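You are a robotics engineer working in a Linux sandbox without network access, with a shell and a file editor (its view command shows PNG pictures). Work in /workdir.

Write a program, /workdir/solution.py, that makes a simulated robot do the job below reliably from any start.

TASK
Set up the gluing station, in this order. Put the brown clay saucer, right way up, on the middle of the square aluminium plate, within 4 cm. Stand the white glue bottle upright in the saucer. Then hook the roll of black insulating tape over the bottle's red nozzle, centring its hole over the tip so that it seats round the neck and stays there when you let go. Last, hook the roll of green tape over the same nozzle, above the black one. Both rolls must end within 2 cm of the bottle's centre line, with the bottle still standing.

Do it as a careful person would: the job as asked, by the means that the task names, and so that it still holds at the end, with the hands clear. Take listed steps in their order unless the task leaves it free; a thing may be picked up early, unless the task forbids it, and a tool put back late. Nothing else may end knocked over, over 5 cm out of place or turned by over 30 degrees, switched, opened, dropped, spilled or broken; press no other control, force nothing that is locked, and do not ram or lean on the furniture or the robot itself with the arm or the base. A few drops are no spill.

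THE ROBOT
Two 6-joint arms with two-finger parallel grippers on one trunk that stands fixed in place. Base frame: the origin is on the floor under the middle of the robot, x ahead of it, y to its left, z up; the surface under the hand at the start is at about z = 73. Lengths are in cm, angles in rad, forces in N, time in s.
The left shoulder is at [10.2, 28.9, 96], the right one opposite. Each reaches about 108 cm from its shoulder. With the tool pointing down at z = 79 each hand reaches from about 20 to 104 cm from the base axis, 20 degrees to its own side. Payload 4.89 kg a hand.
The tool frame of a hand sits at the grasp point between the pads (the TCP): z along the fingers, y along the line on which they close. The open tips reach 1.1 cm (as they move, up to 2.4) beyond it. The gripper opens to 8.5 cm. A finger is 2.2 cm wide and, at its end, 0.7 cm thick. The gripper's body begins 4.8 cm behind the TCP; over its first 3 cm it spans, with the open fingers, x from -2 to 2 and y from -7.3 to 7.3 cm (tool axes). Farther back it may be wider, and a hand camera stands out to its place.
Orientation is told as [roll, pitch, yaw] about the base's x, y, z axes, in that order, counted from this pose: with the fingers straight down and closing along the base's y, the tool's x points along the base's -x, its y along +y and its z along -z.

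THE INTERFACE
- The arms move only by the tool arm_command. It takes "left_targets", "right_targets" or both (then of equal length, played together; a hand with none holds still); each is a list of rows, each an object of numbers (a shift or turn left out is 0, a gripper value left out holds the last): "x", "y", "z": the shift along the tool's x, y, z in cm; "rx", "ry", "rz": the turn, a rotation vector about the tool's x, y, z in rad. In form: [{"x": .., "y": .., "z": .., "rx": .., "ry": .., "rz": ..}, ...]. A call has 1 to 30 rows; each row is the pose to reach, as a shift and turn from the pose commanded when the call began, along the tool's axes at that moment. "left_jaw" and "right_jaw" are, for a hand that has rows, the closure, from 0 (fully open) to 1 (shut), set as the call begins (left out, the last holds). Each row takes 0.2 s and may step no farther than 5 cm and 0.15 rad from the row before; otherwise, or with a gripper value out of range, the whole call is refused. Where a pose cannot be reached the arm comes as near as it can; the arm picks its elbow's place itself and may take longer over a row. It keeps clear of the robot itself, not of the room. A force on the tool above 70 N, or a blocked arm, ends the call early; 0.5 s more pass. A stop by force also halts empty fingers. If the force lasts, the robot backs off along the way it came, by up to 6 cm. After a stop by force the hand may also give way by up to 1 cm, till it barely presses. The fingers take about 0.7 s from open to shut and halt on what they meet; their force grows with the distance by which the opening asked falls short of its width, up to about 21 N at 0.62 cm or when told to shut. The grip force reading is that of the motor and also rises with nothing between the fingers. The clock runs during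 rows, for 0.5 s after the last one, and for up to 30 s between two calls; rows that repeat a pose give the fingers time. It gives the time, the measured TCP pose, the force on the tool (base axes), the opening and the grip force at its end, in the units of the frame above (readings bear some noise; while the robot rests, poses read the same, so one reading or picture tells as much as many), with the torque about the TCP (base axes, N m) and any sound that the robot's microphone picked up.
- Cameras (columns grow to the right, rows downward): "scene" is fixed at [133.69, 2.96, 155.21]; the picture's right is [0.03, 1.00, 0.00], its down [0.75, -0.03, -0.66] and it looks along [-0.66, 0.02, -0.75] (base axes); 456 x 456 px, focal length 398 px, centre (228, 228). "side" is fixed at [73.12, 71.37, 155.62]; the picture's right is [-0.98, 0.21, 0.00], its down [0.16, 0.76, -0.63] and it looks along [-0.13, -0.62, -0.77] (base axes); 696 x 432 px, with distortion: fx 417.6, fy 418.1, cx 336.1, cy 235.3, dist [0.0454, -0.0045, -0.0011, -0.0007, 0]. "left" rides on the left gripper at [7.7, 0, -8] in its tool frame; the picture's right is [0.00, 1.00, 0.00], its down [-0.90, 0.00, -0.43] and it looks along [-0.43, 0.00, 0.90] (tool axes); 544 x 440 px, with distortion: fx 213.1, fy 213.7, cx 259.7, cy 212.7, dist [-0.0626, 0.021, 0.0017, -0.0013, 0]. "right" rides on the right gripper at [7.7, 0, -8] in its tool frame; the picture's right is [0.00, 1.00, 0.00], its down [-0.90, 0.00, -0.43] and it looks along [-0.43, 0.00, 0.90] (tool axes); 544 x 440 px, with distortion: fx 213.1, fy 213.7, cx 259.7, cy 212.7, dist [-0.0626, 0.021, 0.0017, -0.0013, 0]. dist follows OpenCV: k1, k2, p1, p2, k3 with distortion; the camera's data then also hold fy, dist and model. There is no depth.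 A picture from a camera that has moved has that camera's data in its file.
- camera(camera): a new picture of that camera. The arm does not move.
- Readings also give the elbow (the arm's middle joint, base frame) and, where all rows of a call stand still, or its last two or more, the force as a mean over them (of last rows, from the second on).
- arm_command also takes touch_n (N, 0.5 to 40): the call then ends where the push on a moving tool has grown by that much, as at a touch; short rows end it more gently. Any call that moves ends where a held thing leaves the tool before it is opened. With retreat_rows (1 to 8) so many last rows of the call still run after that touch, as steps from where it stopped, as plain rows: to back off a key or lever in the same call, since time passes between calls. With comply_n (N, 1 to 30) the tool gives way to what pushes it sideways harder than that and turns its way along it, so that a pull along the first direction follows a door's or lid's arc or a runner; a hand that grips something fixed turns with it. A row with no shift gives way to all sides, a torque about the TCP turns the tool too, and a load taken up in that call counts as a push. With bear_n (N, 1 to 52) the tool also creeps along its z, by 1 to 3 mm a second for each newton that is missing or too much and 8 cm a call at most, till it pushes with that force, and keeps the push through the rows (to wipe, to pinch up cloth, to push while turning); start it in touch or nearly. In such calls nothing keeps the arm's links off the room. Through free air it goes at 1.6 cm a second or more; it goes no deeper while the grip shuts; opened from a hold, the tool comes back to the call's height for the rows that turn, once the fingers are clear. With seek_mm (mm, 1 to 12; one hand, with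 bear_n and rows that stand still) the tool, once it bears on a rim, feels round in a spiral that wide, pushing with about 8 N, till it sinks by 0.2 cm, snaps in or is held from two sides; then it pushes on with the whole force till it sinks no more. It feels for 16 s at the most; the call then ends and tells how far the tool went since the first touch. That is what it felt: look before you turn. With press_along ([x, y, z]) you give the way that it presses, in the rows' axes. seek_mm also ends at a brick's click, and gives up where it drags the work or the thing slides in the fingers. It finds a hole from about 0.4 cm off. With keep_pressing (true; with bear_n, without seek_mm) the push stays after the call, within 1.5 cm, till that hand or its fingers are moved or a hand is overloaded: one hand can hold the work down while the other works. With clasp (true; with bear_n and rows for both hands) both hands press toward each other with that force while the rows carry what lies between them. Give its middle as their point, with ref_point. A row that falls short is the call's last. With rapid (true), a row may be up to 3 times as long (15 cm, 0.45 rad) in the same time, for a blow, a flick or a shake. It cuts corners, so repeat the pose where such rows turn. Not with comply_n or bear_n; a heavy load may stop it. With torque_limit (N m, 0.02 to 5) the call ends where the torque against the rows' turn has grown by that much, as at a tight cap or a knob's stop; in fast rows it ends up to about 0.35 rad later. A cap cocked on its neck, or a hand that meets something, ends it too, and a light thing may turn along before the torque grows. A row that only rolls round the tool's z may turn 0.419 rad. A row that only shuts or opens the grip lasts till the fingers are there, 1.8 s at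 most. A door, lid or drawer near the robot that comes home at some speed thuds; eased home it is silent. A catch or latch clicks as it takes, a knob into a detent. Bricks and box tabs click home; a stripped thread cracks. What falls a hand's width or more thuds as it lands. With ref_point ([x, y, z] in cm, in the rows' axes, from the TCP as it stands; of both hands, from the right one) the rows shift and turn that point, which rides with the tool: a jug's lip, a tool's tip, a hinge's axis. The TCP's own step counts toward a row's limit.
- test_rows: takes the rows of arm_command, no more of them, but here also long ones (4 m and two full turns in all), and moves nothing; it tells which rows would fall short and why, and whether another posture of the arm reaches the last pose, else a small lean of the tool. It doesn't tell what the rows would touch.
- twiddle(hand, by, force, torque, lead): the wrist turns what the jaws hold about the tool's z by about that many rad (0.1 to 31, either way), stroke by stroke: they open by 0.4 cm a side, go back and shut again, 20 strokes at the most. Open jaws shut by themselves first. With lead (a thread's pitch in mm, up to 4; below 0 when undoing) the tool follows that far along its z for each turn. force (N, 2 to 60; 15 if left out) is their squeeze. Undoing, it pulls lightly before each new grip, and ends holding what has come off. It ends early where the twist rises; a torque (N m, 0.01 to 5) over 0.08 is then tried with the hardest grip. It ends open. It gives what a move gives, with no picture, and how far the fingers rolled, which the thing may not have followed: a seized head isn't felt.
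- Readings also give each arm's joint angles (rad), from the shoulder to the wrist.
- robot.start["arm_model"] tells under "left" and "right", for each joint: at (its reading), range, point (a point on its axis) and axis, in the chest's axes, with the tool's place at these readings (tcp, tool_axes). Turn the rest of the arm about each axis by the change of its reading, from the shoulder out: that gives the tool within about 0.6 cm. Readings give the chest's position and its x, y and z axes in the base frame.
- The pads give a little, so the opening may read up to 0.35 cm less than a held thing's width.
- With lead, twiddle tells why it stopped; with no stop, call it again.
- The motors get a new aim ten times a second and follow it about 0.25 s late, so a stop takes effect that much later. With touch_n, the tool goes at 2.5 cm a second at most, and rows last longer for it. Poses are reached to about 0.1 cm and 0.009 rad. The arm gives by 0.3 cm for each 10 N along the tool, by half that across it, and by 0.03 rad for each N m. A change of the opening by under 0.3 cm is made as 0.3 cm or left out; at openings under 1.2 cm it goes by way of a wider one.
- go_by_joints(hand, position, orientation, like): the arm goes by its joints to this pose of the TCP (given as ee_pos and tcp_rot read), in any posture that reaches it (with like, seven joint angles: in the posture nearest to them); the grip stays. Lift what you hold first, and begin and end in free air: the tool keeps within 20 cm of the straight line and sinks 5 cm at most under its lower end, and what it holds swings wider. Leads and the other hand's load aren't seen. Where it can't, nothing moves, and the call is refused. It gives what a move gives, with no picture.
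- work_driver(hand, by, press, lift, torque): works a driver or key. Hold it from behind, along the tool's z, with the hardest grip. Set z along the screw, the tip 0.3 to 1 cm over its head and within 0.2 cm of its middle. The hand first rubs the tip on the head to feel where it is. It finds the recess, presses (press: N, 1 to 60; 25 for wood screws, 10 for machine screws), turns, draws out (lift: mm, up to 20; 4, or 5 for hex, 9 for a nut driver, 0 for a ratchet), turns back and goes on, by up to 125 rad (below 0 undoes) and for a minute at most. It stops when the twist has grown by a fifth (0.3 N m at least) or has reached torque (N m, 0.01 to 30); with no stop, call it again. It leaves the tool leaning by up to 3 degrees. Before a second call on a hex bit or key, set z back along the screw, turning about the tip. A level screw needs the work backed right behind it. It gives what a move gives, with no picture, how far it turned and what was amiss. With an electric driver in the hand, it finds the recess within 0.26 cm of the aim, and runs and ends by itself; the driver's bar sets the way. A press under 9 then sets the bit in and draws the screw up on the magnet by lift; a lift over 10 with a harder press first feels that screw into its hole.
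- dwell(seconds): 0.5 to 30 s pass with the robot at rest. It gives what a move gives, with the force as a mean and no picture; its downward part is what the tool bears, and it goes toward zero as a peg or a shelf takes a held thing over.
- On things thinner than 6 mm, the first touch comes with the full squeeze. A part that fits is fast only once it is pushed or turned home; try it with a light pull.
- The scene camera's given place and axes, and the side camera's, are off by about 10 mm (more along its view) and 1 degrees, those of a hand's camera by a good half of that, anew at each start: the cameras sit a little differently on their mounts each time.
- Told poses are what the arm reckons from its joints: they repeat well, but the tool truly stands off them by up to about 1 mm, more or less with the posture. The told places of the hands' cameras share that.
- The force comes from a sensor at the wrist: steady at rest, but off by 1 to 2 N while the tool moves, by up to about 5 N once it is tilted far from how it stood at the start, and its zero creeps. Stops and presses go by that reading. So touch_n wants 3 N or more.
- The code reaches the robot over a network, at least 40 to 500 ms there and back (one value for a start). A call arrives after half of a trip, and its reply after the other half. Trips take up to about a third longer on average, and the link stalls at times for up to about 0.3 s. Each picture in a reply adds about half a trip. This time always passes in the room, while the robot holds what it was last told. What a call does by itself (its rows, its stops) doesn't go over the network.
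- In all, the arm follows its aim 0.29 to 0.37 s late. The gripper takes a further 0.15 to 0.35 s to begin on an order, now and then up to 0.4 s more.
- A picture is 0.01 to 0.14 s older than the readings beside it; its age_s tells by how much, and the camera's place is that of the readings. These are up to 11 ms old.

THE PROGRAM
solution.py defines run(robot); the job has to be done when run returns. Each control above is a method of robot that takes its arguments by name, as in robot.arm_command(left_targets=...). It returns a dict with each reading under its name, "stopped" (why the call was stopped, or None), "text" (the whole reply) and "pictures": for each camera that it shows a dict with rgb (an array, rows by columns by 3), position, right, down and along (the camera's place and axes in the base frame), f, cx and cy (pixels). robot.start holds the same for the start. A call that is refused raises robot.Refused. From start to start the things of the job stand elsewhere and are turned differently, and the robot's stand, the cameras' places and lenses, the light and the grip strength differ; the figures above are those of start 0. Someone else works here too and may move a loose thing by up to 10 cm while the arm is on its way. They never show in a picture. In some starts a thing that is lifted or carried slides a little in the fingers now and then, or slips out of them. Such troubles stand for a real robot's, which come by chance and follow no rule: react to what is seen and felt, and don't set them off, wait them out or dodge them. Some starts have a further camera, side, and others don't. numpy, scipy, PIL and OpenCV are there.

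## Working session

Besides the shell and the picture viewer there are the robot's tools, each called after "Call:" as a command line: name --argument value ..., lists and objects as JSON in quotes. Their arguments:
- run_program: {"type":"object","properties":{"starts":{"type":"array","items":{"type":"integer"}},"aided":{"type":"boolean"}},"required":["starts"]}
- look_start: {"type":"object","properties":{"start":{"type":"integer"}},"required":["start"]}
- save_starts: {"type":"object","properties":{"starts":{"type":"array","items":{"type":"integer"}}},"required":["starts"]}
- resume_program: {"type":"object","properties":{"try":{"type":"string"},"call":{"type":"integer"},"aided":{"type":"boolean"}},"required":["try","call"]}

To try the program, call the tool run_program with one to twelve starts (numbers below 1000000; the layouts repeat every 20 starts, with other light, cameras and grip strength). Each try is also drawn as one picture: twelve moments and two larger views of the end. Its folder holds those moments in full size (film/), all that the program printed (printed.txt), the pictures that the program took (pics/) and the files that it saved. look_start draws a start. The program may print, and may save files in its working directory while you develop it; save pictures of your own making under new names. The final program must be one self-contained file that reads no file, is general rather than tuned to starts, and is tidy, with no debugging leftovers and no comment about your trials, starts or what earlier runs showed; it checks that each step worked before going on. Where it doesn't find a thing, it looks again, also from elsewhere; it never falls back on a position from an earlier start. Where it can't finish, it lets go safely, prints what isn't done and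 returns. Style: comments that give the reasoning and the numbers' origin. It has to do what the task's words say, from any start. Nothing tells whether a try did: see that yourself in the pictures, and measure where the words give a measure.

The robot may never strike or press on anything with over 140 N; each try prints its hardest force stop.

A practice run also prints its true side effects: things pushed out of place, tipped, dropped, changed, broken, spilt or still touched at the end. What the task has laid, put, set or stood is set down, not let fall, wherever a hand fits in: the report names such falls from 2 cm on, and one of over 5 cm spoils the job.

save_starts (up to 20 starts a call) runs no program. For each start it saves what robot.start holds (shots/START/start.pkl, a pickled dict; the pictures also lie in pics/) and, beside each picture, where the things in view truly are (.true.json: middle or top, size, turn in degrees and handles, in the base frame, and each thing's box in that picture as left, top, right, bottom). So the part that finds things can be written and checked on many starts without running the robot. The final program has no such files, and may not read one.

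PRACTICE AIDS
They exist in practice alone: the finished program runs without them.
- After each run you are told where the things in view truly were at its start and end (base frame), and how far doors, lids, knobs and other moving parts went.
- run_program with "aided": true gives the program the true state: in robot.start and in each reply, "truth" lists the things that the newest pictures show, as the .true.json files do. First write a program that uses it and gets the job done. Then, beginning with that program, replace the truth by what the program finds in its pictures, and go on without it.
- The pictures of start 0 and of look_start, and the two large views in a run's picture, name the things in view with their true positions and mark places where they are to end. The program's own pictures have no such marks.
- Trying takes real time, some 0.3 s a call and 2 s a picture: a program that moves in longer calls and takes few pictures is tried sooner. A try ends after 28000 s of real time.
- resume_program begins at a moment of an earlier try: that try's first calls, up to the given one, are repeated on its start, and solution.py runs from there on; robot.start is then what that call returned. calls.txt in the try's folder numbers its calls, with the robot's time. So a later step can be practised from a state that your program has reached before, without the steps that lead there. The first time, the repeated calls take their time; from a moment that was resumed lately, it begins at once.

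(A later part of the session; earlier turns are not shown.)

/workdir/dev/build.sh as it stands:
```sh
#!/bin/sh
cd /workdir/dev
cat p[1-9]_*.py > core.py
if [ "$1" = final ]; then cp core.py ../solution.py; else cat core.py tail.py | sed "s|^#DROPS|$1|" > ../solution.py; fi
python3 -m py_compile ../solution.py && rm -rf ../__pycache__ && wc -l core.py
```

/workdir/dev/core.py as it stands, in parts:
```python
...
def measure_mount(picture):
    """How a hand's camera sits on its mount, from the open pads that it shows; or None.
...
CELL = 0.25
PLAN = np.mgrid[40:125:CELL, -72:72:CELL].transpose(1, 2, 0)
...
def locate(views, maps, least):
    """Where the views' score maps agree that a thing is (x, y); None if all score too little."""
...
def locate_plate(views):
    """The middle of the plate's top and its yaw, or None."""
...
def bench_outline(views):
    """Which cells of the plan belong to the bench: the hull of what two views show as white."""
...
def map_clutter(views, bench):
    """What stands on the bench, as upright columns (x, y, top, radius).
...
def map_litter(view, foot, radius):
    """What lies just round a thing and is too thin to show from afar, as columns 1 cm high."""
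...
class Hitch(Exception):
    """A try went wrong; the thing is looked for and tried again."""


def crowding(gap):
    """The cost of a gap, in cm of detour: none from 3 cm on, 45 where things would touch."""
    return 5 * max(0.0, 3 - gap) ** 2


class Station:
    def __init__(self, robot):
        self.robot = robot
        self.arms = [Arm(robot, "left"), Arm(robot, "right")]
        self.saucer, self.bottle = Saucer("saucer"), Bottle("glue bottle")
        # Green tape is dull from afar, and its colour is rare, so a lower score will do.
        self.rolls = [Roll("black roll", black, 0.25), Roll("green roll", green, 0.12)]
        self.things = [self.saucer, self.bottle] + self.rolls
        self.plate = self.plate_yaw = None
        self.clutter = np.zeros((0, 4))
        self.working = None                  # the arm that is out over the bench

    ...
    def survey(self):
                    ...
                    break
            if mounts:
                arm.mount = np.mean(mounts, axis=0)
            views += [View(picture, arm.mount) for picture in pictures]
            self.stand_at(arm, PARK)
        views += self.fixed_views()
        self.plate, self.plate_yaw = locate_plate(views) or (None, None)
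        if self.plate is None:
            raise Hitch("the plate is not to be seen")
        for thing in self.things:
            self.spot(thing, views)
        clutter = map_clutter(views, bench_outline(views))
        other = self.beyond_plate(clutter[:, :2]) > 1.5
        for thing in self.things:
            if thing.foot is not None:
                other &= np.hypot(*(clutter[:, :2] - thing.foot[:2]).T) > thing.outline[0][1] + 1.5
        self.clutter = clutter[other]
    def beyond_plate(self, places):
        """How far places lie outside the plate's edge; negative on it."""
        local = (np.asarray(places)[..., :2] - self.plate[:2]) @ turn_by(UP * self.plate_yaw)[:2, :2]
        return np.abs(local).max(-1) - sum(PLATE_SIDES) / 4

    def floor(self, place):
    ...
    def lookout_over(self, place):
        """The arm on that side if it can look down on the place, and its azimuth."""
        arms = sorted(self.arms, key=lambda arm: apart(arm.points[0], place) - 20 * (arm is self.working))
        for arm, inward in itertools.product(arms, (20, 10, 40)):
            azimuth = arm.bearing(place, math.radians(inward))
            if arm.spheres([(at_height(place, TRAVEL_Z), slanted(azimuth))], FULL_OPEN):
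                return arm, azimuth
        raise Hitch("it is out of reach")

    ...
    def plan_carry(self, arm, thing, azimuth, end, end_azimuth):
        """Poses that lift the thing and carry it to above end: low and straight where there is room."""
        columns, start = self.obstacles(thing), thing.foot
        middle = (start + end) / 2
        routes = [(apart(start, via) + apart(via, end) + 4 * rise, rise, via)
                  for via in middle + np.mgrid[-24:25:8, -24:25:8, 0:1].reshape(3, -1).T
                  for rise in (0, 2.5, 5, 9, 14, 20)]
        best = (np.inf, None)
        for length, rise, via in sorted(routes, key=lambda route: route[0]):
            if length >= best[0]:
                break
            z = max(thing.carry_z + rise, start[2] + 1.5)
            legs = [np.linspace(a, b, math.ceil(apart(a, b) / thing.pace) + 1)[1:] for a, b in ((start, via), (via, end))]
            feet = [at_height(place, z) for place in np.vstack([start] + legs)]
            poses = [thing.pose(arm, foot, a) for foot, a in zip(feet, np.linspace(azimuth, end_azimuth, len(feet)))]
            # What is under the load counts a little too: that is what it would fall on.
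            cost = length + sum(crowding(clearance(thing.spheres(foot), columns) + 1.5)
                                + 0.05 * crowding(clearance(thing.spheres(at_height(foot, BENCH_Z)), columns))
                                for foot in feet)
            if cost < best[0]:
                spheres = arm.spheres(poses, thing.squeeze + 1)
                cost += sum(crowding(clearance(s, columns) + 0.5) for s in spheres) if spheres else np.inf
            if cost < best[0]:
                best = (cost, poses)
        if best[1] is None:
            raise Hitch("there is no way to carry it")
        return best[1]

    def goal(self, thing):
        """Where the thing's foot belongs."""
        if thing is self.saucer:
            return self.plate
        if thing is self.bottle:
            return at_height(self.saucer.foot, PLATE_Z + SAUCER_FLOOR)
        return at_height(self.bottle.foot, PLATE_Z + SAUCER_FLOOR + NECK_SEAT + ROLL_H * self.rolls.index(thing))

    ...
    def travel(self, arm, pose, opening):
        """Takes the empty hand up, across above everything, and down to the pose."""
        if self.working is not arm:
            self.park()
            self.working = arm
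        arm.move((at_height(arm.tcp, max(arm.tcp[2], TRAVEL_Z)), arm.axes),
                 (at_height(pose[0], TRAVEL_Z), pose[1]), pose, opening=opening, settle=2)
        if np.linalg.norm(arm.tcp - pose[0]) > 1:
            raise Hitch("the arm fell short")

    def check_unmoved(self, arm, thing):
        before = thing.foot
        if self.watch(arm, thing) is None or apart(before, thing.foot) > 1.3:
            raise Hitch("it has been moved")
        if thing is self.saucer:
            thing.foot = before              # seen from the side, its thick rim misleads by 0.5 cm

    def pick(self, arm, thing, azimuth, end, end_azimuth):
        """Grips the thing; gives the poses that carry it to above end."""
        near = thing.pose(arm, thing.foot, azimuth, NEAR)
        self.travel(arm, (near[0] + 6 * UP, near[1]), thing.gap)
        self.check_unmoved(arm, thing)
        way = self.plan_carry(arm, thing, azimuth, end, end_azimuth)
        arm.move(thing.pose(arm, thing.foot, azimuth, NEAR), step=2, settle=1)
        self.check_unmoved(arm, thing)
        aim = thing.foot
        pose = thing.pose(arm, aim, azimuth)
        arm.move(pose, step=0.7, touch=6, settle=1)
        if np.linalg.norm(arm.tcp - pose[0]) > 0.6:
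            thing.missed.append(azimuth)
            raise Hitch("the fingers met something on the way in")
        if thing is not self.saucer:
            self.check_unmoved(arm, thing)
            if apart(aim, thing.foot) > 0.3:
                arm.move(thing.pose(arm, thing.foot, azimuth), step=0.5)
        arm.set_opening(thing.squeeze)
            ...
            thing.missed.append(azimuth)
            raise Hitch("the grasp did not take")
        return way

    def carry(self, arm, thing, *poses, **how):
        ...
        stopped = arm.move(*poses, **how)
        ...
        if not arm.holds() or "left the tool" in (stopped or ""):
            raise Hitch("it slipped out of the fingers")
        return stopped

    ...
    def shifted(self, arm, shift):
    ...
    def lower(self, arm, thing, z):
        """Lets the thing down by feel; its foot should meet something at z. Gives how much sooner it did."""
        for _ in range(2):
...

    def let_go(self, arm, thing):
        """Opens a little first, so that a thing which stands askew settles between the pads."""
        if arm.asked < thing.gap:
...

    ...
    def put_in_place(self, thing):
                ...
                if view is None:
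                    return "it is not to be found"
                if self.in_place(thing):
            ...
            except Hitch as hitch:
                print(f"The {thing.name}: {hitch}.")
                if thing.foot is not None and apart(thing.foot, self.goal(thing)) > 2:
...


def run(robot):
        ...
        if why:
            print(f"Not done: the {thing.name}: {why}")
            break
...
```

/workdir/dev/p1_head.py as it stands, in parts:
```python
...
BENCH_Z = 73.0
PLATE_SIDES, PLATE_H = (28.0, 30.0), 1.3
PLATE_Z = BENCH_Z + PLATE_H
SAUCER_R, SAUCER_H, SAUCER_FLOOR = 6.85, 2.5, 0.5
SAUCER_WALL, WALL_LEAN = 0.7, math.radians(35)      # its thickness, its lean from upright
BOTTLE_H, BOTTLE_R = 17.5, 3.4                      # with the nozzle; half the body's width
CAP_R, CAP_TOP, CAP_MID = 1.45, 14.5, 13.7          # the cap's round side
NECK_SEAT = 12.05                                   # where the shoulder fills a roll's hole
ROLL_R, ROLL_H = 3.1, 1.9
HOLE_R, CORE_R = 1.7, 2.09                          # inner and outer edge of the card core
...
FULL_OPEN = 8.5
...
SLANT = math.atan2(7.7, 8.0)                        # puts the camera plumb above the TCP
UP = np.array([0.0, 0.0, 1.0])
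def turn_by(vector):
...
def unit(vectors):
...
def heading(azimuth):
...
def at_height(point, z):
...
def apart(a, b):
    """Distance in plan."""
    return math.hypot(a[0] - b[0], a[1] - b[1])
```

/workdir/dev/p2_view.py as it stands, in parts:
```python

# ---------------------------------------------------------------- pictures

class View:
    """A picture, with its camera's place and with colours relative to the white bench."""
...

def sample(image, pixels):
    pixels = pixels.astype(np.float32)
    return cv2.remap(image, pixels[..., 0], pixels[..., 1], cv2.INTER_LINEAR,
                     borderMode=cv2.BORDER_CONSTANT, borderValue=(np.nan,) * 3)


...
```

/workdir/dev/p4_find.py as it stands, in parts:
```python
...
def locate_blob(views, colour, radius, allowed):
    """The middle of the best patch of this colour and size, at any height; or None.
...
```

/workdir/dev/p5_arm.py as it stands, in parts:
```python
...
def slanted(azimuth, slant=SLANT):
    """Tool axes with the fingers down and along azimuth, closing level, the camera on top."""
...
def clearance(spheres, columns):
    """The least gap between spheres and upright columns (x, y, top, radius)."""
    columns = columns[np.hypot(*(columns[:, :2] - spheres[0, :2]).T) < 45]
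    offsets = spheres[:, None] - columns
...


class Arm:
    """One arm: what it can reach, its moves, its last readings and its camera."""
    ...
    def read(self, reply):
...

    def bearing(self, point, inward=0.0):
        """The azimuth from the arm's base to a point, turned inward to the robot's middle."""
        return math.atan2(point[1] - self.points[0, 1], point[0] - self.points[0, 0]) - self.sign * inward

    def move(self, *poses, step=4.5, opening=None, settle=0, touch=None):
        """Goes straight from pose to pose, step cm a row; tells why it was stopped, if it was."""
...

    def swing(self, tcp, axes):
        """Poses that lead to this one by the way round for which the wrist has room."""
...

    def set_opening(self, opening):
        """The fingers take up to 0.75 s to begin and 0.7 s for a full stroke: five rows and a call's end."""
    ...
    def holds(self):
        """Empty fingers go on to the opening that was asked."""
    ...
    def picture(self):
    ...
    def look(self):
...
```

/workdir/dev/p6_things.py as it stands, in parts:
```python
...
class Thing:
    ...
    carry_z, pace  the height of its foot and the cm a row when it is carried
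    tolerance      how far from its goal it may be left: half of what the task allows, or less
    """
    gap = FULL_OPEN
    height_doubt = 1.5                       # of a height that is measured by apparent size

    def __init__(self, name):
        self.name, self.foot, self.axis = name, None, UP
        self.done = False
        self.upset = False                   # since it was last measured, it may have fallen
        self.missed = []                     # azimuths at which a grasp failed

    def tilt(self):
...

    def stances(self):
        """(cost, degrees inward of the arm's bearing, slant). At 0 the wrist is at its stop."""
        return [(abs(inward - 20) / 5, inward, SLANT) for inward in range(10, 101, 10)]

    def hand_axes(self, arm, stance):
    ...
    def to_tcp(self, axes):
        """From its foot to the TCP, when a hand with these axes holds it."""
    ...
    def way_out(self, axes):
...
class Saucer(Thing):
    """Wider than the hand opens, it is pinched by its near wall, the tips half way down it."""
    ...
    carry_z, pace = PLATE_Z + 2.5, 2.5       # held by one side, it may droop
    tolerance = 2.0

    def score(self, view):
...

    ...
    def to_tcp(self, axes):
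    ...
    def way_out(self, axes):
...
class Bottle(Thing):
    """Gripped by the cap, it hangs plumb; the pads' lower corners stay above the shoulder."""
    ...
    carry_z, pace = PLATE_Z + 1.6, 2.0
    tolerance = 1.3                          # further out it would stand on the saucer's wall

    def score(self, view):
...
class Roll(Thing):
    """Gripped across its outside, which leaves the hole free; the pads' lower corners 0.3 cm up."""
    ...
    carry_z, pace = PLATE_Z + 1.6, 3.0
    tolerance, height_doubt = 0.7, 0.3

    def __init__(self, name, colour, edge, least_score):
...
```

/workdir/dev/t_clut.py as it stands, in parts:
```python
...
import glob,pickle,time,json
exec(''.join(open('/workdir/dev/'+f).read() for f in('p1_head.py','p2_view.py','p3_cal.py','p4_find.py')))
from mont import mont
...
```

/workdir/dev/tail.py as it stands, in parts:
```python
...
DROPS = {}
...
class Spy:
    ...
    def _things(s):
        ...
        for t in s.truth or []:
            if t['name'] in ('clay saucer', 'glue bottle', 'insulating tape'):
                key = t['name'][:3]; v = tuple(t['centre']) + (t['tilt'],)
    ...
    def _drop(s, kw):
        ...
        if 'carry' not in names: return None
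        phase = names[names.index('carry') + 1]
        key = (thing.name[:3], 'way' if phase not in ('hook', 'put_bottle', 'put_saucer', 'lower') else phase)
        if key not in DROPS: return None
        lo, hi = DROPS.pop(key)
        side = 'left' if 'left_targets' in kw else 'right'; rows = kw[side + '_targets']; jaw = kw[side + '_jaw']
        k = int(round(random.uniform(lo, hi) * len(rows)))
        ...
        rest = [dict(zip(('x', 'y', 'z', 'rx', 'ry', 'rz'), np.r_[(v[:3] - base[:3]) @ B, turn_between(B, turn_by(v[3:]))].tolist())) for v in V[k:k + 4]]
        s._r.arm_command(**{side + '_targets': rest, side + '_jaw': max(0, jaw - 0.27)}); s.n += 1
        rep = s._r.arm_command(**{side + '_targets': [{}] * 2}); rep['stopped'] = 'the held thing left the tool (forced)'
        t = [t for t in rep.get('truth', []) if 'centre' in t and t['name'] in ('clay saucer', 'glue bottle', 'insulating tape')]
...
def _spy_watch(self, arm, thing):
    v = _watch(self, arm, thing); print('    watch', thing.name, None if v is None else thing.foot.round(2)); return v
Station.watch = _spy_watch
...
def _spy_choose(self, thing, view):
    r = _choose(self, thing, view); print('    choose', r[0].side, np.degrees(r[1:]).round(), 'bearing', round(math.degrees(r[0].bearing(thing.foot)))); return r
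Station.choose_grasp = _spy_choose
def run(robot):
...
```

```bash
cd /workdir/dev; python3 --version
python3 - <<'E'
def sub(f,a,b):
    s=open(f).read(); assert s.count(a)==1,(f,a,s.count(a)); open(f,'w').write(s.replace(a,b))
f='p6_things.py'
sub(f,'''        self.done = False
        self.upset = False                   # since it was last measured, it may have fallen
        self.missed = []                     # azimuths at which a grasp failed
''','''        self.done, self.tries = False, 0
        self.upset = False                   # it may have fallen since it was last measured
        self.askew = False                   # it does not rest squarely on anything known
        self.missed = []                     # azimuths at which a grasp failed
''')
sub(f,'''    def stances(self):
        """(cost, degrees inward of the arm's bearing, slant). At 0 the wrist is at its stop."""
        return [(abs(inward - 20) / 5, inward, SLANT) for inward in range(10, 101, 10)]
''','''    def droop(self):
        """About how far its lower edge is under foot."""
        return 0.85 * self.outline[0][1] * math.sin(self.tilt())

    def stances(self, arm, foot):
        """(cost, stance) to hold it upright. Straight along its bearing, the wrist is at its stop."""
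        return [(abs(inward - 20) / 5, (arm.bearing(foot, inward), SLANT)) for inward in range(10, 101, 10)]

    def all_stances(self, arm, foot):
        """(cost, stance) for every way that the pads can close, to set it right."""
        return [(rank, (arm.bearing(foot, inward), math.radians(slant)))
                for inward in range(10, 191, 10) for rank, slant in enumerate(self.slants)]

    def grasps(self, arm):
        """(cost, stance) to pick it up. The pads must close within 20 degrees of square to its axis."""
        if not self.askew:
            return self.stances(arm, self.foot)
        skews = [(abs(slanted(*stance)[:, 1] @ self.axis), cost, stance)
                 for cost, stance in self.all_stances(arm, self.foot)]
        return [(cost + 200 * skew ** 2, stance) for skew, cost, stance in skews if skew < 0.34]
''')
sub(f,'''    def stances(self):
        return [(abs(inward) / 5, inward, WALL_LEAN) for inward in range(-40, 71, 10)]
''','''    def stances(self, arm, foot):
        return [(abs(inward) / 5, (arm.bearing(foot, inward), WALL_LEAN)) for inward in range(-40, 71, 10)]

    def grasps(self, arm):
        """It can only lean a little, on an edge, and the pinch itself levels it."""
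        return self.stances(arm, self.foot)
''')
sub(f,'''    tolerance      how far''','''    slants         the hand's slants for setting it right, in degrees, best first. Below -30
                   the camera would meet the bench
    tolerance      how far''')
sub(f,'''    tolerance = 1.3 ''','''    slants = (0, 15, -15, 30, -30, 45)       # any flatter, and the palm meets a lying bottle
    tolerance = 1.3 ''')
sub(f,'''    tolerance, height_doubt = 0.7, 0.3
''','''    slants = (45, 60, 0, -15, -30, 30, 15)   # from the outer ones it can be pitched furthest
    tolerance, height_doubt = 0.7, 0.3
''')
sub(f,'''    height_doubt = 1.5                       # of a height that is measured by apparent size
''','''    height_doubt = 1.5                       # of a height that is measured by apparent size
    level = math.radians(8)                  # a tilt that the usual look and grasp put up with
''')
sub(f,'''    tolerance = 2.0
''','''    tolerance, level = 2.0, math.radians(3)
''')
sub('p5_arm.py','''    def bearing(self, point, inward=0.0):
        """The azimuth from the arm's base to a point, turned inward to the robot's middle."""
        return math.atan2(point[1] - self.points[0, 1], point[0] - self.points[0, 0]) - self.sign * inward
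''','''    def bearing(self, point, inward=20):
        """The azimuth from the arm's base to a point, turned so many degrees toward the other arm."""
        x, y = point[:2] - self.points[0, :2]
        return math.atan2(y, x) - self.sign * math.radians(inward)
''')
sub('p2_view.py','''

def sample(image''','''
    def at_level(self, point, z):
        """The point at height z that shows at the same pixel."""
        return point + (point - self.place) * (z - point[2]) / (point[2] - self.place[2])


def sample(image''')
E
cat > p7_job.py <<'E'


# ---------------------------------------------------------------- the job

TRAVEL_Z = PLATE_Z + SAUCER_FLOOR + BOTTLE_H + 6     # the tips hang up to 4 cm below the TCP
NEAR = 4.5                                           # from here on, the way in is felt for
TOUCH = 3.5                                          # N: just over the moving sensor's error
BESIDE = SAUCER_R + BOTTLE_R + 2                     # from the saucer's middle, where a load rises
STRAY = 13                                           # a thing may be moved by 10 cm, or hop as far
PARK = (60, 46, 106)                                 # for the left hand; the right one mirrors it
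LOOKOUTS = [(80, 22, 104), (68, 38, 104), (84, 44, 104), (62, 20, 106)]
TRIES = 8                                            # for each thing


class Hitch(Exception):
    """A try went wrong; the thing is looked for and tried again."""


def crowding(gap):
    """The cost of a gap, in cm of detour: none from 3 cm on, 45 where things would touch."""
    return 5 * max(0.0, 3 - gap) ** 2


def within(place, radius):
    """The cells of the plan that lie so near a place."""
    return np.linalg.norm(PLAN - place[:2], axis=-1) < radius


class Station:
    """What is known of the bench, and the work on it."""

    def __init__(self, robot):
        self.robot = robot
        self.arms = [Arm(robot, "left"), Arm(robot, "right")]
        self.saucer, self.bottle = Saucer("saucer"), Bottle("glue bottle")
        # Green tape is dull from afar, and its colour is rare, so a lower score will do.
        self.rolls = [Roll("black roll", black, dark, 0.25), Roll("green roll", green, green, 0.12)]
        self.things = [self.saucer, self.bottle] + self.rolls
        self.plate = self.plate_yaw = None
        self.clutter = np.zeros((0, 4))
        self.working = None                  # the arm that is out over the bench

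    # ---- where things belong

    def beyond_plate(self, places):
        """How far places lie outside the plate's edge; negative on it."""
        local = (np.asarray(places)[..., :2] - self.plate[:2]) @ turn_by(UP * self.plate_yaw)[:2, :2]
        return np.abs(local).max(-1) - sum(PLATE_SIDES) / 4

    def on_floor(self, place):
        return at_height(place, PLATE_Z if self.beyond_plate(place) < 0 else BENCH_Z)

    def goal(self, thing):
        """Where the thing's foot belongs."""
        if thing is self.saucer:
            return self.plate
        if thing is self.bottle:
            return at_height(self.saucer.foot, PLATE_Z + SAUCER_FLOOR)
        return self.bottle.foot + UP * (NECK_SEAT + ROLL_H * self.rolls.index(thing))

    def support(self, thing, place):
        """The height of the thing's foot if it rests squarely at this place."""
        if thing is not self.saucer:
            goal = self.goal(thing)
            if apart(place, goal) < (SAUCER_R - 1.5 if thing is self.bottle else HOLE_R):
                return goal[2]
        return self.on_floor(place)[2]

    def in_place(self, thing, slack=0.0):
        return not thing.askew and apart(thing.foot, self.goal(thing)) < thing.tolerance + slack

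    # ---- looking

    def stand_at(self, arm, place):
        tcp = np.array(place, float) * [1, arm.sign, 1]
        arm.move((at_height(arm.tcp, max(arm.tcp[2], TRAVEL_Z)), arm.axes),
                 *arm.swing(tcp, slanted(arm.bearing(tcp))), opening=FULL_OPEN, settle=2)

    def park(self):
        if self.working:
            self.stand_at(self.working, PARK)
            self.working = None

    def fixed_views(self):
        names = [name for name in self.robot.start["pictures"] if name not in ("left", "right")]
        return [View(self.robot.camera(camera=name)["pictures"][name]) for name in names]

    def look_around(self, lookout):
        """Views from both hands at a lookout, and from the fixed cameras with the arms aside."""
        self.park()
        views = []
        for arm in self.arms:
            self.stand_at(arm, lookout)
            views.append(arm.look())
            self.stand_at(arm, PARK)
        return views + self.fixed_views()

    def calibrate(self, arm):
        """Finds the camera's mount from two pictures with bench behind the pads; gives the views."""
        # The camera comes on top by half a turn of the wrist, which has room one way only.
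        arm.move((arm.tcp, slanted(arm.sign * math.radians(-100), 0)))
        pictures, mounts = [self.robot.start["pictures"][arm.side]], []
        for lookout in LOOKOUTS:
            self.stand_at(arm, lookout)
            pictures.append(arm.picture())
            mount = measure_mount(pictures[-1])
            if mount is not None:
                mounts.append(mount)
            if len(mounts) == 2:
                break
        if mounts:
            arm.mount = np.mean(mounts, axis=0)
        self.stand_at(arm, PARK)
        return [View(picture, arm.mount) for picture in pictures]

    def survey(self):
        """Finds the plate, the things and what is in the way."""
        views = [view for arm in self.arms for view in self.calibrate(arm)] + self.fixed_views()
        plate = locate_plate(views)
        for lookout in reversed(LOOKOUTS):
            if plate is None:
                views += self.look_around(lookout)
                plate = locate_plate(views)
        if plate is None:
            raise Hitch("the plate is not to be seen")
        self.plate, self.plate_yaw = plate
        clutter = map_clutter(views, bench_outline(views))
        clutter = clutter[self.beyond_plate(clutter) > 1.5]
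        for thing in self.things:
            thing.foot = self.spot(thing, views, True)
            if thing.foot is not None:
                clutter = clutter[apart(clutter, thing.foot) > thing.outline[0][1] + 1.5]
        self.clutter = clutter

    def spot(self, thing, views, allowed):
        """Roughly where the thing stands upright, in the allowed cells of the plan; or None."""
        place = locate(views, [thing.score(view) * allowed for view in views], thing.least_score)
        return None if place is None else self.on_floor(place)

    def spot_fallen(self, thing, views, allowed):
        """The same for a thing that may lie any way. What was there from the first is left out."""
        free = np.ones(PLAN.shape[:2], bool)
        free[tuple(np.round((self.clutter[:, :2] - PLAN[0, 0]) / CELL).astype(int).T)] = False
        middle = locate_blob(views, thing.colour, thing.blob, ndimage.minimum_filter(free, 3) & allowed)
        return None if middle is None else middle - UP * thing.middle

    def measure(self, thing, view):
        """Its exact foot if it rests squarely at its place or near it; else None."""
        foot = thing.measure(view, at_height(thing.foot, self.support(thing, thing.foot)))
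        if foot is None and thing in self.rolls and apart(thing.foot, self.bottle.foot) < STRAY:
            foot = thing.measure(view, self.goal(thing))
        if foot is None:
            guess = self.spot(thing, [view], within(thing.foot, STRAY))
            foot = None if guess is None else thing.measure(view, guess)
        if foot is None:
            return None
        # A distance from apparent size errs by its square, so a support that fits is the better guide.
        z, mark = self.support(thing, foot), foot + UP * thing.mark
        if abs(foot[2] - z) > thing.height_doubt + np.sum((mark - view.place) ** 2) / 900:
            return None
        return at_height(view.at_level(mark, z + thing.mark), z)

    def watch(self, arm, thing):
        """Looks until the thing lies still, and notes its place; gives the view and whether it was seen."""
        for _ in range(6):
            view, before = arm.look(), thing.foot
            foot = self.measure(thing, view)
            if foot is None:
                return view, False
            thing.foot = foot
            if apart(foot, before) < 0.4:
                break
            self.robot.dwell(seconds=0.5)
        return view, True

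    def inspect(self, arm, thing, view):
        """Adds two slanting views to the plumb one; gives the foot and axis however it lies, or None."""
        above, views = arm.tcp, [view]
        for aside in (-45, 45):
            tcp = above - 18 * heading(arm.bearing(above, aside))       # some 30 degrees off plumb
            arm.move((tcp, slanted(arm.bearing(tcp))), settle=2)
            views.append(arm.look())
        guess = self.spot_fallen(thing, views, within(above, STRAY + thing.middle))
        if guess is None:
            return None
        middle, axis, contrast = fit_pose(views, guess + UP * thing.middle, thing.parts)
        return (middle - UP * thing.middle, axis) if contrast > 0.35 else None

    def look_over(self, thing, place):
        """Brings a hand's camera plumb above the thing and measures it; that view, or None."""
        for _ in range(3):
            arm = self.go_above(place)
            if arm is None:
                return None
            thing.foot, thing.axis, thing.askew = place, UP, False
            view, squarely = self.watch(arm, thing)
            if thing.upset or not squarely:
                lie = self.inspect(arm, thing, view)
                if lie is not None and not (squarely and abs(lie[1][2]) > math.cos(thing.level)):
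                    (thing.foot, thing.axis), thing.askew = lie, True
                elif not squarely:
                    return None
                thing.upset = thing.askew
            if apart(place, thing.foot) < 2.5:
                return view
            place = thing.foot
        return None

    def find(self, thing):
        """Looks for the thing where it was, then from all lookouts in turn; gives the view from above it."""
        view = None if thing.foot is None else self.look_over(thing, thing.foot)
        allowed = np.ones(PLAN.shape[:2], bool)
        for lookout in LOOKOUTS:
            views = None if view else self.look_around(lookout)
            for spot in (self.spot, self.spot_fallen) * 2:
                place = None if view else spot(thing, views, allowed)
                if place is not None:
                    view = self.look_over(thing, place)
                    allowed &= ~within(place, 4)
        if view is None:
            thing.foot = None
        return view

    def still_done(self, thing, view):
        """Checks an earlier step on a picture taken for a later one; if in doubt, it gets a look of its own."""
        foot = self.measure(thing, view)
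        if foot is not None:
            thing.foot = foot
        thing.done = foot is not None and self.in_place(thing, slack=1.5)
        return thing.done

    # ---- planning

    def obstacles(self, but):
        others = [thing.columns() for thing in self.things if thing is not but and thing.foot is not None]
        return np.vstack([self.clutter] + others)

    def rank(self, arm, thing, foot, stances, columns):
        """Of the (cost, stance), those in which the arm can hold the thing at foot, roomiest first."""
        ranked = []
        for cost, stance in stances:
            low = thing.pose(arm, foot, stance)
            poses = [(at_height(low[0], TRAVEL_Z), low[1]), thing.pose(arm, foot, stance, NEAR), low]
            spheres = arm.spheres(poses, thing.gap)
            if spheres:
                ranked.append((cost + crowding(min(clearance(s, columns) for s in spheres)), stance))
        return sorted(ranked)

    def choose_grasp(self, thing, view):
        """The arm, and its stances here and at the goal, with most room and least stretch."""
        columns = np.vstack([self.obstacles(thing), map_litter(view, self.on_floor(thing.foot), thing.outline[0][1])])
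        goal, options = self.goal(thing), []
        for arm in self.arms:
            ends = self.rank(arm, thing, goal, thing.stances(arm, goal), self.obstacles(thing))
            for cost, stance in self.rank(arm, thing, thing.foot, thing.grasps(arm), columns) if ends else ():
                cost += ends[0][0] + apart(arm.points[0], thing.foot) / 3 + 5 * (arm is not self.working)
                cost += sum(15 for missed in thing.missed if abs(missed - stance[0]) < 0.3)
                options.append((cost, arm.side, stance, ends[0][1], arm))
        if not options:
            raise Hitch("it is out of reach")
        _, _, stance, end_stance, arm = min(options)
        return arm, stance, end_stance

    def plan_carry(self, arm, thing, stance, end, end_stance):
        """Poses that lift the held thing and carry it to above end: low and straight where there is room."""
        columns, start, droop = self.obstacles(thing), thing.foot, UP * thing.droop()
        hangs_on = columns[apart(columns, start) < ROLL_R, 2].max(initial=start[2])
        lowest = max(thing.carry_z, start[2] + 1.5, hangs_on + 1.5) + droop[2]
        routes = [(apart(start, via) + apart(via, end) + 4 * rise, rise, via)
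                  for via in (start + end) / 2 + np.mgrid[-24:25:8, -24:25:8, 0:1].reshape(3, -1).T
                  for rise in (0, 2.5, 5, 9, 14, 20)]
        best_cost, best = np.inf, None
        for cost, rise, via in sorted(routes, key=lambda route: route[0]):
            if cost >= best_cost:
                break
            legs = [np.linspace(a, b, int(apart(a, b) / thing.pace) + 3)[1:] for a, b in ((start, via), (via, end))]
            feet = [at_height(place, lowest + rise) for place in np.vstack([start] + legs)]
            # What is under the load counts a little too: that is what it would fall on.
            cost += sum(crowding(clearance(thing.spheres(foot - droop), columns) + 1.5)
                        + 0.05 * crowding(clearance(thing.spheres(at_height(foot, BENCH_Z)), columns))
                        for foot in feet)
            if cost < best_cost:
                poses = [thing.pose(arm, *step) for step in zip(feet, np.linspace(stance, end_stance, len(feet)))]
                spheres = arm.spheres(poses, thing.squeeze + 1)
                cost += sum(crowding(clearance(s, columns) + 0.5) for s in spheres) if spheres else np.inf
                if cost < best_cost:
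                    best_cost, best = cost, poses
        if best is None:
            raise Hitch("there is no way to carry it")
        return best

    # ---- the empty hand

    def travel(self, arm, pose, opening):
        """Takes the empty hand up, across above everything, and down to the pose."""
        if self.working is not arm:
            self.park()
            self.working = arm
        arm.move((at_height(arm.tcp, max(arm.tcp[2], TRAVEL_Z)), arm.axes),
                 *arm.swing(at_height(pose[0], TRAVEL_Z), pose[1]), pose, opening=opening, settle=2)
        if np.linalg.norm(arm.tcp - pose[0]) > 1:
            raise Hitch("the arm fell short")

    def go_above(self, place):
        """Puts the nearer hand's camera plumb above a place; gives that arm, None if none gets there."""
        arms = sorted(self.arms, key=lambda arm: apart(arm.points[0], place) - 20 * (arm is self.working))
        for arm, inward in itertools.product(arms, (20, 10, 40)):
            pose = at_height(place, TRAVEL_Z), slanted(arm.bearing(place, inward))
            if arm.spheres([pose], FULL_OPEN):
                self.travel(arm, pose, FULL_OPEN)
                return arm
        return None

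    def check_unmoved(self, arm, thing):
        """A look on the way in; one view can only check a thing that rests squarely."""
        before = thing.foot
        if not thing.askew and (not self.watch(arm, thing)[1] or apart(before, thing.foot) > 1.3):
            raise Hitch("it has been moved")
        if thing is self.saucer:
            thing.foot = before              # seen from the side, its thick rim misleads by 0.5 cm

    def come_in(self, arm, thing, stance):
        """Brings the open pads to either side of the thing, looking as they come."""
        near = thing.pose(arm, thing.foot, stance, NEAR)
        self.travel(arm, (near[0] + 6 * UP, near[1]), thing.gap)
        self.check_unmoved(arm, thing)
        arm.move(thing.pose(arm, thing.foot, stance, NEAR), step=2, settle=1, touch=10 if thing.askew else None)
        self.check_unmoved(arm, thing)
        aim = thing.foot
        pose = thing.pose(arm, aim, stance)
        arm.move(pose, step=0.7, touch=6, settle=1)
        if np.linalg.norm(arm.tcp - pose[0]) > 0.6:
            thing.missed.append(stance[0])
            raise Hitch("the fingers met something on the way in")
        if thing is not self.saucer:
            self.check_unmoved(arm, thing)
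            if apart(aim, thing.foot) > 0.3:
                arm.move(thing.pose(arm, thing.foot, stance), step=0.5)

    def grip(self, arm, thing, stance):
        arm.set_opening(thing.squeeze)
        if not arm.holds() or arm.opening > thing.squeeze + 1.5:
            thing.missed.append(stance[0])
            raise Hitch("the grasp did not take")

    def let_go(self, arm, thing):
        """Opens a little first, so that a thing which stands askew settles between the pads."""
        for opening in (min(thing.gap, thing.squeeze + 2.3), thing.gap):
            if arm.asked < opening:
                arm.set_opening(opening)
        if arm.tcp[2] < TRAVEL_Z - 1:
            arm.move(arm.shifted(min(NEAR, TRAVEL_Z - arm.tcp[2]) * thing.way_out(arm.axes)), step=1.2)

    # ---- with a thing in hand

    def carry(self, arm, thing, *poses, **how):
        """Moves with the thing, and checks that it is still there."""
        stopped = arm.move(*poses, **how)
        thing.foot = arm.tcp - thing.to_tcp(arm.axes)
        if not arm.holds() or "left the tool" in (stopped or ""):
            raise Hitch("it slipped out of the fingers")
        if stopped and "touch" not in how:
            raise Hitch("the way was blocked")

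    def raise_to(self, arm, thing, z, **how):
        self.carry(arm, thing, arm.shifted(UP * (z - thing.foot[2])), **how)

    def lower(self, arm, thing, z):
        """Lets the thing down by feel; its foot should meet something at z. Gives how much sooner it did."""
        for _ in range(2):
            self.raise_to(arm, thing, z - 1, step=0.17, touch=TOUCH)
            if thing.foot[2] < z + 1.5:
                break
            self.raise_to(arm, thing, thing.foot[2] + 0.5, step=0.5)     # it may have been a false touch
        return thing.foot[2] - z

    def set_down(self, arm, thing, z):
        """Quickly to 2 cm above z, then by feel."""
        if thing.foot[2] > z + 2:
            self.raise_to(arm, thing, z + 2, step=1.5)
        self.lower(arm, thing, z)

    def slide(self, thing, view):
        """How far the thing has slid in the fingers; nothing if the view doesn't tell."""
        foot = thing.measure(view, thing.foot)
        return np.zeros(3) if foot is None else foot - thing.foot

    def put_bottle(self, arm, stance):
        """From beside the saucer over its rim, and down onto its floor."""
        bottle, view = self.bottle, arm.look()
        if not self.still_done(self.saucer, view):
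            raise Hitch("the saucer is not where it was put")
        foot = self.goal(bottle) - self.slide(bottle, view)
        over = max(foot[2] + SAUCER_H + 1, bottle.foot[2])
        self.carry(arm, bottle, *(bottle.pose(arm, at_height(place, over), stance) for place in (bottle.foot, foot)),
                   step=1.5)
        self.set_down(arm, bottle, foot[2])

    def centre(self, arm, roll, slid):
        """Looks through the hole: the roll's slide, and the shift that puts the hole over the cap."""
        view = arm.look()
        hole, foot = roll.measure(view, roll.foot + slid), self.bottle.measure(view, self.bottle.foot)
        slid = slid if hole is None else hole - roll.foot
        if foot is None:
            return slid, None
        cap = view.at_level(foot + UP * CAP_TOP, self.bottle.foot[2] + CAP_TOP)
        return slid, at_height(cap - roll.foot - slid, 0)

    def hook(self, arm, roll, stance):
        """From beside the saucer up over the tip, and down the nozzle to the seat.

        The hole has 0.2 cm of play round the cap, so it is centred twice: above the tip, and
        again just above the cap.
        """
        seat, tip, cap = self.goal(roll), self.bottle.foot[2] + BOTTLE_H, self.bottle.foot[2] + CAP_TOP
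        slid = self.slide(roll, arm.look())
        over = at_height(seat, tip + 1.8) - slid
        self.carry(arm, roll, roll.pose(arm, at_height(roll.foot, over[2]), stance), roll.pose(arm, over, stance),
                   settle=1)
        slid, shift = self.centre(arm, roll, slid)
        if shift is None:
            self.bottle.done = False
            raise Hitch("the nozzle is not under it")
        # The green roll's seat is only 0.55 cm under the cap's top, hence the first limits.
        for short in (0.45, 0.45, 1.0):
            self.carry(arm, roll, arm.shifted(shift), arm.shifted(shift + UP * (cap + 1.6 - slid[2] - roll.foot[2])),
                       step=1.2, settle=1)
            slid, shift = self.centre(arm, roll, slid)
            if shift is not None and np.linalg.norm(shift) > 0.04:
                self.carry(arm, roll, arm.shifted(shift), step=0.5)
            if self.lower(arm, roll, seat[2] - slid[2]) < short:
                return
            shift = np.zeros(3)
        raise Hitch("it does not go over the cap")

    def stand_up(self, arm, stance):
        """Raises the fallen bottle about its foot, held so lightly that it swivels between the pads."""
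        bottle = self.bottle
        hinge, cap = unit(np.cross(bottle.axis, UP)), bottle.foot + UP * CAP_MID
        edge = cap - CAP_MID * bottle.axis - BOTTLE_FLAT * np.cross(hinge, bottle.axis)
        caps = [edge + turn_by(hinge * angle) @ (cap - edge) for angle in np.linspace(0, math.acos(bottle.axis[2]), 25)]
        arm.set_opening(2 * CAP_R - 0.15)
        arm.move(*(bottle.pose(arm, cap - UP * CAP_MID, stance) for cap in caps), settle=2)
        bottle.foot, bottle.axis = arm.tcp - bottle.to_tcp(arm.axes), UP

    def set_right(self, arm, thing, stance, spot):
        """Takes a thing that lies askew to a free, flat spot and sets it down as level as the arm can.

        A roll that is let go at up to 70 degrees still falls flat.
        """
        if thing is self.bottle and thing.tilt() > 0.5:
            self.stand_up(arm, stance)
        self.grip(arm, thing, stance)
        held = unit(thing.axis @ arm.axes * [1, 0, 1])       # the pads have squared it one way
        stances = [(50 * (1 - abs(slanted(*end)[2] @ held)) ** 0.5 + abs(end[0] - stance[0]), end)
                   for _, end in thing.all_stances(arm, spot)]
        ends = self.rank(arm, thing, spot, stances, self.obstacles(thing))
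        if not ends:
            raise Hitch("there is no room to set it right")
        self.carry(arm, thing, *self.plan_carry(arm, thing, stance, spot, ends[0][1]), settle=1)
        thing.axis = arm.axes @ held
        self.set_down(arm, thing, spot[2] + thing.droop())

    def bring(self, arm, thing, stance, end, end_stance):
        """Takes the thing to its goal by way of end. If the goal won't take it, it is put back."""
        start, thing.axis = thing.foot, UP
        self.grip(arm, thing, stance)
        self.carry(arm, thing, *self.plan_carry(arm, thing, stance, end, end_stance), settle=1)
        try:
            if thing is self.saucer:
                self.set_down(arm, thing, PLATE_Z)
            elif thing is self.bottle:
                self.put_bottle(arm, end_stance)
            else:
                self.hook(arm, thing, end_stance)
        except Hitch:
            if arm.holds():
                self.carry(arm, thing, *self.plan_carry(arm, thing, end_stance, start, stance), settle=1)
                self.set_down(arm, thing, start[2])
            raise

    def attempt(self, thing, view):
        """One grasp of the thing. However it goes, the hand ends empty and clear."""
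        arm, stance, end_stance = self.choose_grasp(thing, view)
        for later in self.things[self.things.index(thing):]:
            later.done = False
        beside = at_height(self.goal(thing), PLATE_Z) - BESIDE * heading(end_stance[0])
        try:
            self.come_in(arm, thing, stance)
            if thing is self.saucer:
                self.bring(arm, thing, stance, self.plate, end_stance)
            elif thing.askew:
                self.set_right(arm, thing, stance, beside)
            else:
                self.bring(arm, thing, stance, beside, end_stance)
            thing.upset = False
        except (Hitch, self.robot.Refused):
            if arm.holds():
                arm.move((at_height(arm.tcp, BENCH_Z), arm.axes), step=0.3, touch=TOUCH)
            raise
        finally:
            self.let_go(arm, thing)

    def work(self):
        """The steps in order. A step counts as done only when a look after letting go shows it so."""
        while thing := next((thing for thing in self.things if not thing.done), None):
            try:
                view = self.find(thing)
                if view and self.in_place(thing):
                    thing.done = True
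                    for earlier in self.things[:min(self.things.index(thing), 2)]:
                        self.still_done(earlier, view)
                    continue
                if view and thing.tries < TRIES:
                    self.attempt(thing, view)
            except (Hitch, self.robot.Refused) as hitch:
                print(f"The {thing.name}: {hitch}.")
                thing.upset = True
            thing.tries += 1
            if thing.foot is None or thing.tries > TRIES:
                raise Hitch(f"the {thing.name} " + ("is not to be found" if thing.foot is None else "defeats every try"))


def run(robot):
    station = Station(robot)
    try:
        station.survey()
        station.work()
        print("The gluing station is set up.")
    except Hitch as hitch:
        print(f"Stopped, as {hitch}. Not in place:", ", ".join(t.name for t in station.things if not t.done))
    station.park()
E
python3 - <<'E'
def sub(f,a,b):
    s=open(f).read(); assert s.count(a)==1,(f,a,s.count(a)); open(f,'w').write(s.replace(a,b))
sub('p1_head.py','''    """Distance in plan."""
    return math.hypot(a[0] - b[0], a[1] - b[1])''','''    """Distance in plan; a may be many places."""
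    return np.hypot(a[..., 0] - b[0], a[..., 1] - b[1])''')
sub('p1_head.py','''BOTTLE_H, BOTTLE_R = 17.5, 3.4                      # with the nozzle; half the body's width
''','''BOTTLE_H = 17.5                                     # with the nozzle
BOTTLE_R, BOTTLE_FLAT = 3.4, 2.1                    # half the body's width and half its depth
''')
sub('p5_arm.py','''    def swing(''','''    def shifted(self, shift):
        return self.tcp + shift, self.axes

    def swing(''')
sub('p5_arm.py','''columns[np.hypot(*(columns[:, :2] - spheres[0, :2]).T) < 45]''','''columns[apart(columns, spheres[0]) < 45]''')
f='tail.py'
sub(f,"None if v is None else thing.foot.round(2)); return v","thing.foot.round(2) if v[1] else None); return v")
sub(f,"""np.degrees(r[1:]).round(), 'bearing', round(math.degrees(r[0].bearing(thing.foot)))); return r
Station.choose_grasp = _spy_choose""","""np.degrees(r[1:]).round().ravel(), 'bearing', round(math.degrees(r[0].bearing(thing.foot, 0)))); return r
Station.choose_grasp = _spy_choose
_fit = fit_pose
def fit_pose(views, guess, parts):
    t0 = _time.time(); r = _fit(views, guess, parts); print('    fit_pose guess', guess.round(1), '->', r[0].round(2), r[1].round(2), 'tilt', round(math.degrees(math.acos(r[1][2]))), 'score', round(float(r[2]), 2), 'time', round(_time.time() - t0, 1)); return r
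_centre = Station.centre
def _spy_centre(self, *a):
    r = _centre(self, *a); print('    centre slid', r[0].round(2), 'shift', None if r[1] is None else r[1].round(2)); return r
Station.centre = _spy_centre
_still = Station.still_done
def _spy_still(self, thing, view):
    r = _still(self, thing, view); print('    still' if r else 'NOT STILL', thing.name, thing.foot.round(2)); return r
Station.still_done = _spy_still""")
sub(f,"""        phase = names[names.index('carry') + 1]
        key = (thing.name[:3], 'way' if phase not in ('hook', 'put_bottle', 'put_saucer', 'lower') else phase)
        if key not in DROPS: return None
        lo, hi = DROPS.pop(key)
""","""        phase = names[names.index('carry') + 1]
        key = (thing.name[:3], 'way' if phase == 'bring' else phase)
        if not DROPS.get(key): return None
        lo, hi, *fling = DROPS[key].pop(0)
""")
sub(f,"""        s._r.arm_command(**{side + '_targets': rest,""","""        if fling:
            a = random.uniform(0, 6.28); w = np.array([math.cos(a), math.sin(a), 0]) * fling[0] @ ST.working.axes @ B
            s._r.arm_command(**{side + '_targets': [dict(zip(('rx', 'ry', 'rz'), (w * i / 8).tolist())) for i in range(1, 9)]}); s.n += 1
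            rest = [{}] * 4
        s._r.arm_command(**{side + '_targets': rest,""")
E
./build.sh "DROPS = {('sau','way'):[(0.25,0.55)], ('glu','way'):[(0.3,0.9,0.6)], ('bla','hook'):[(0.4,0.8)], ('gre','hook'):[(0.3,0.8)]}"; python3 -m pyflakes core.py 2>/dev/null | head
```

```text
Python 3.13.15
1322 core.py
```

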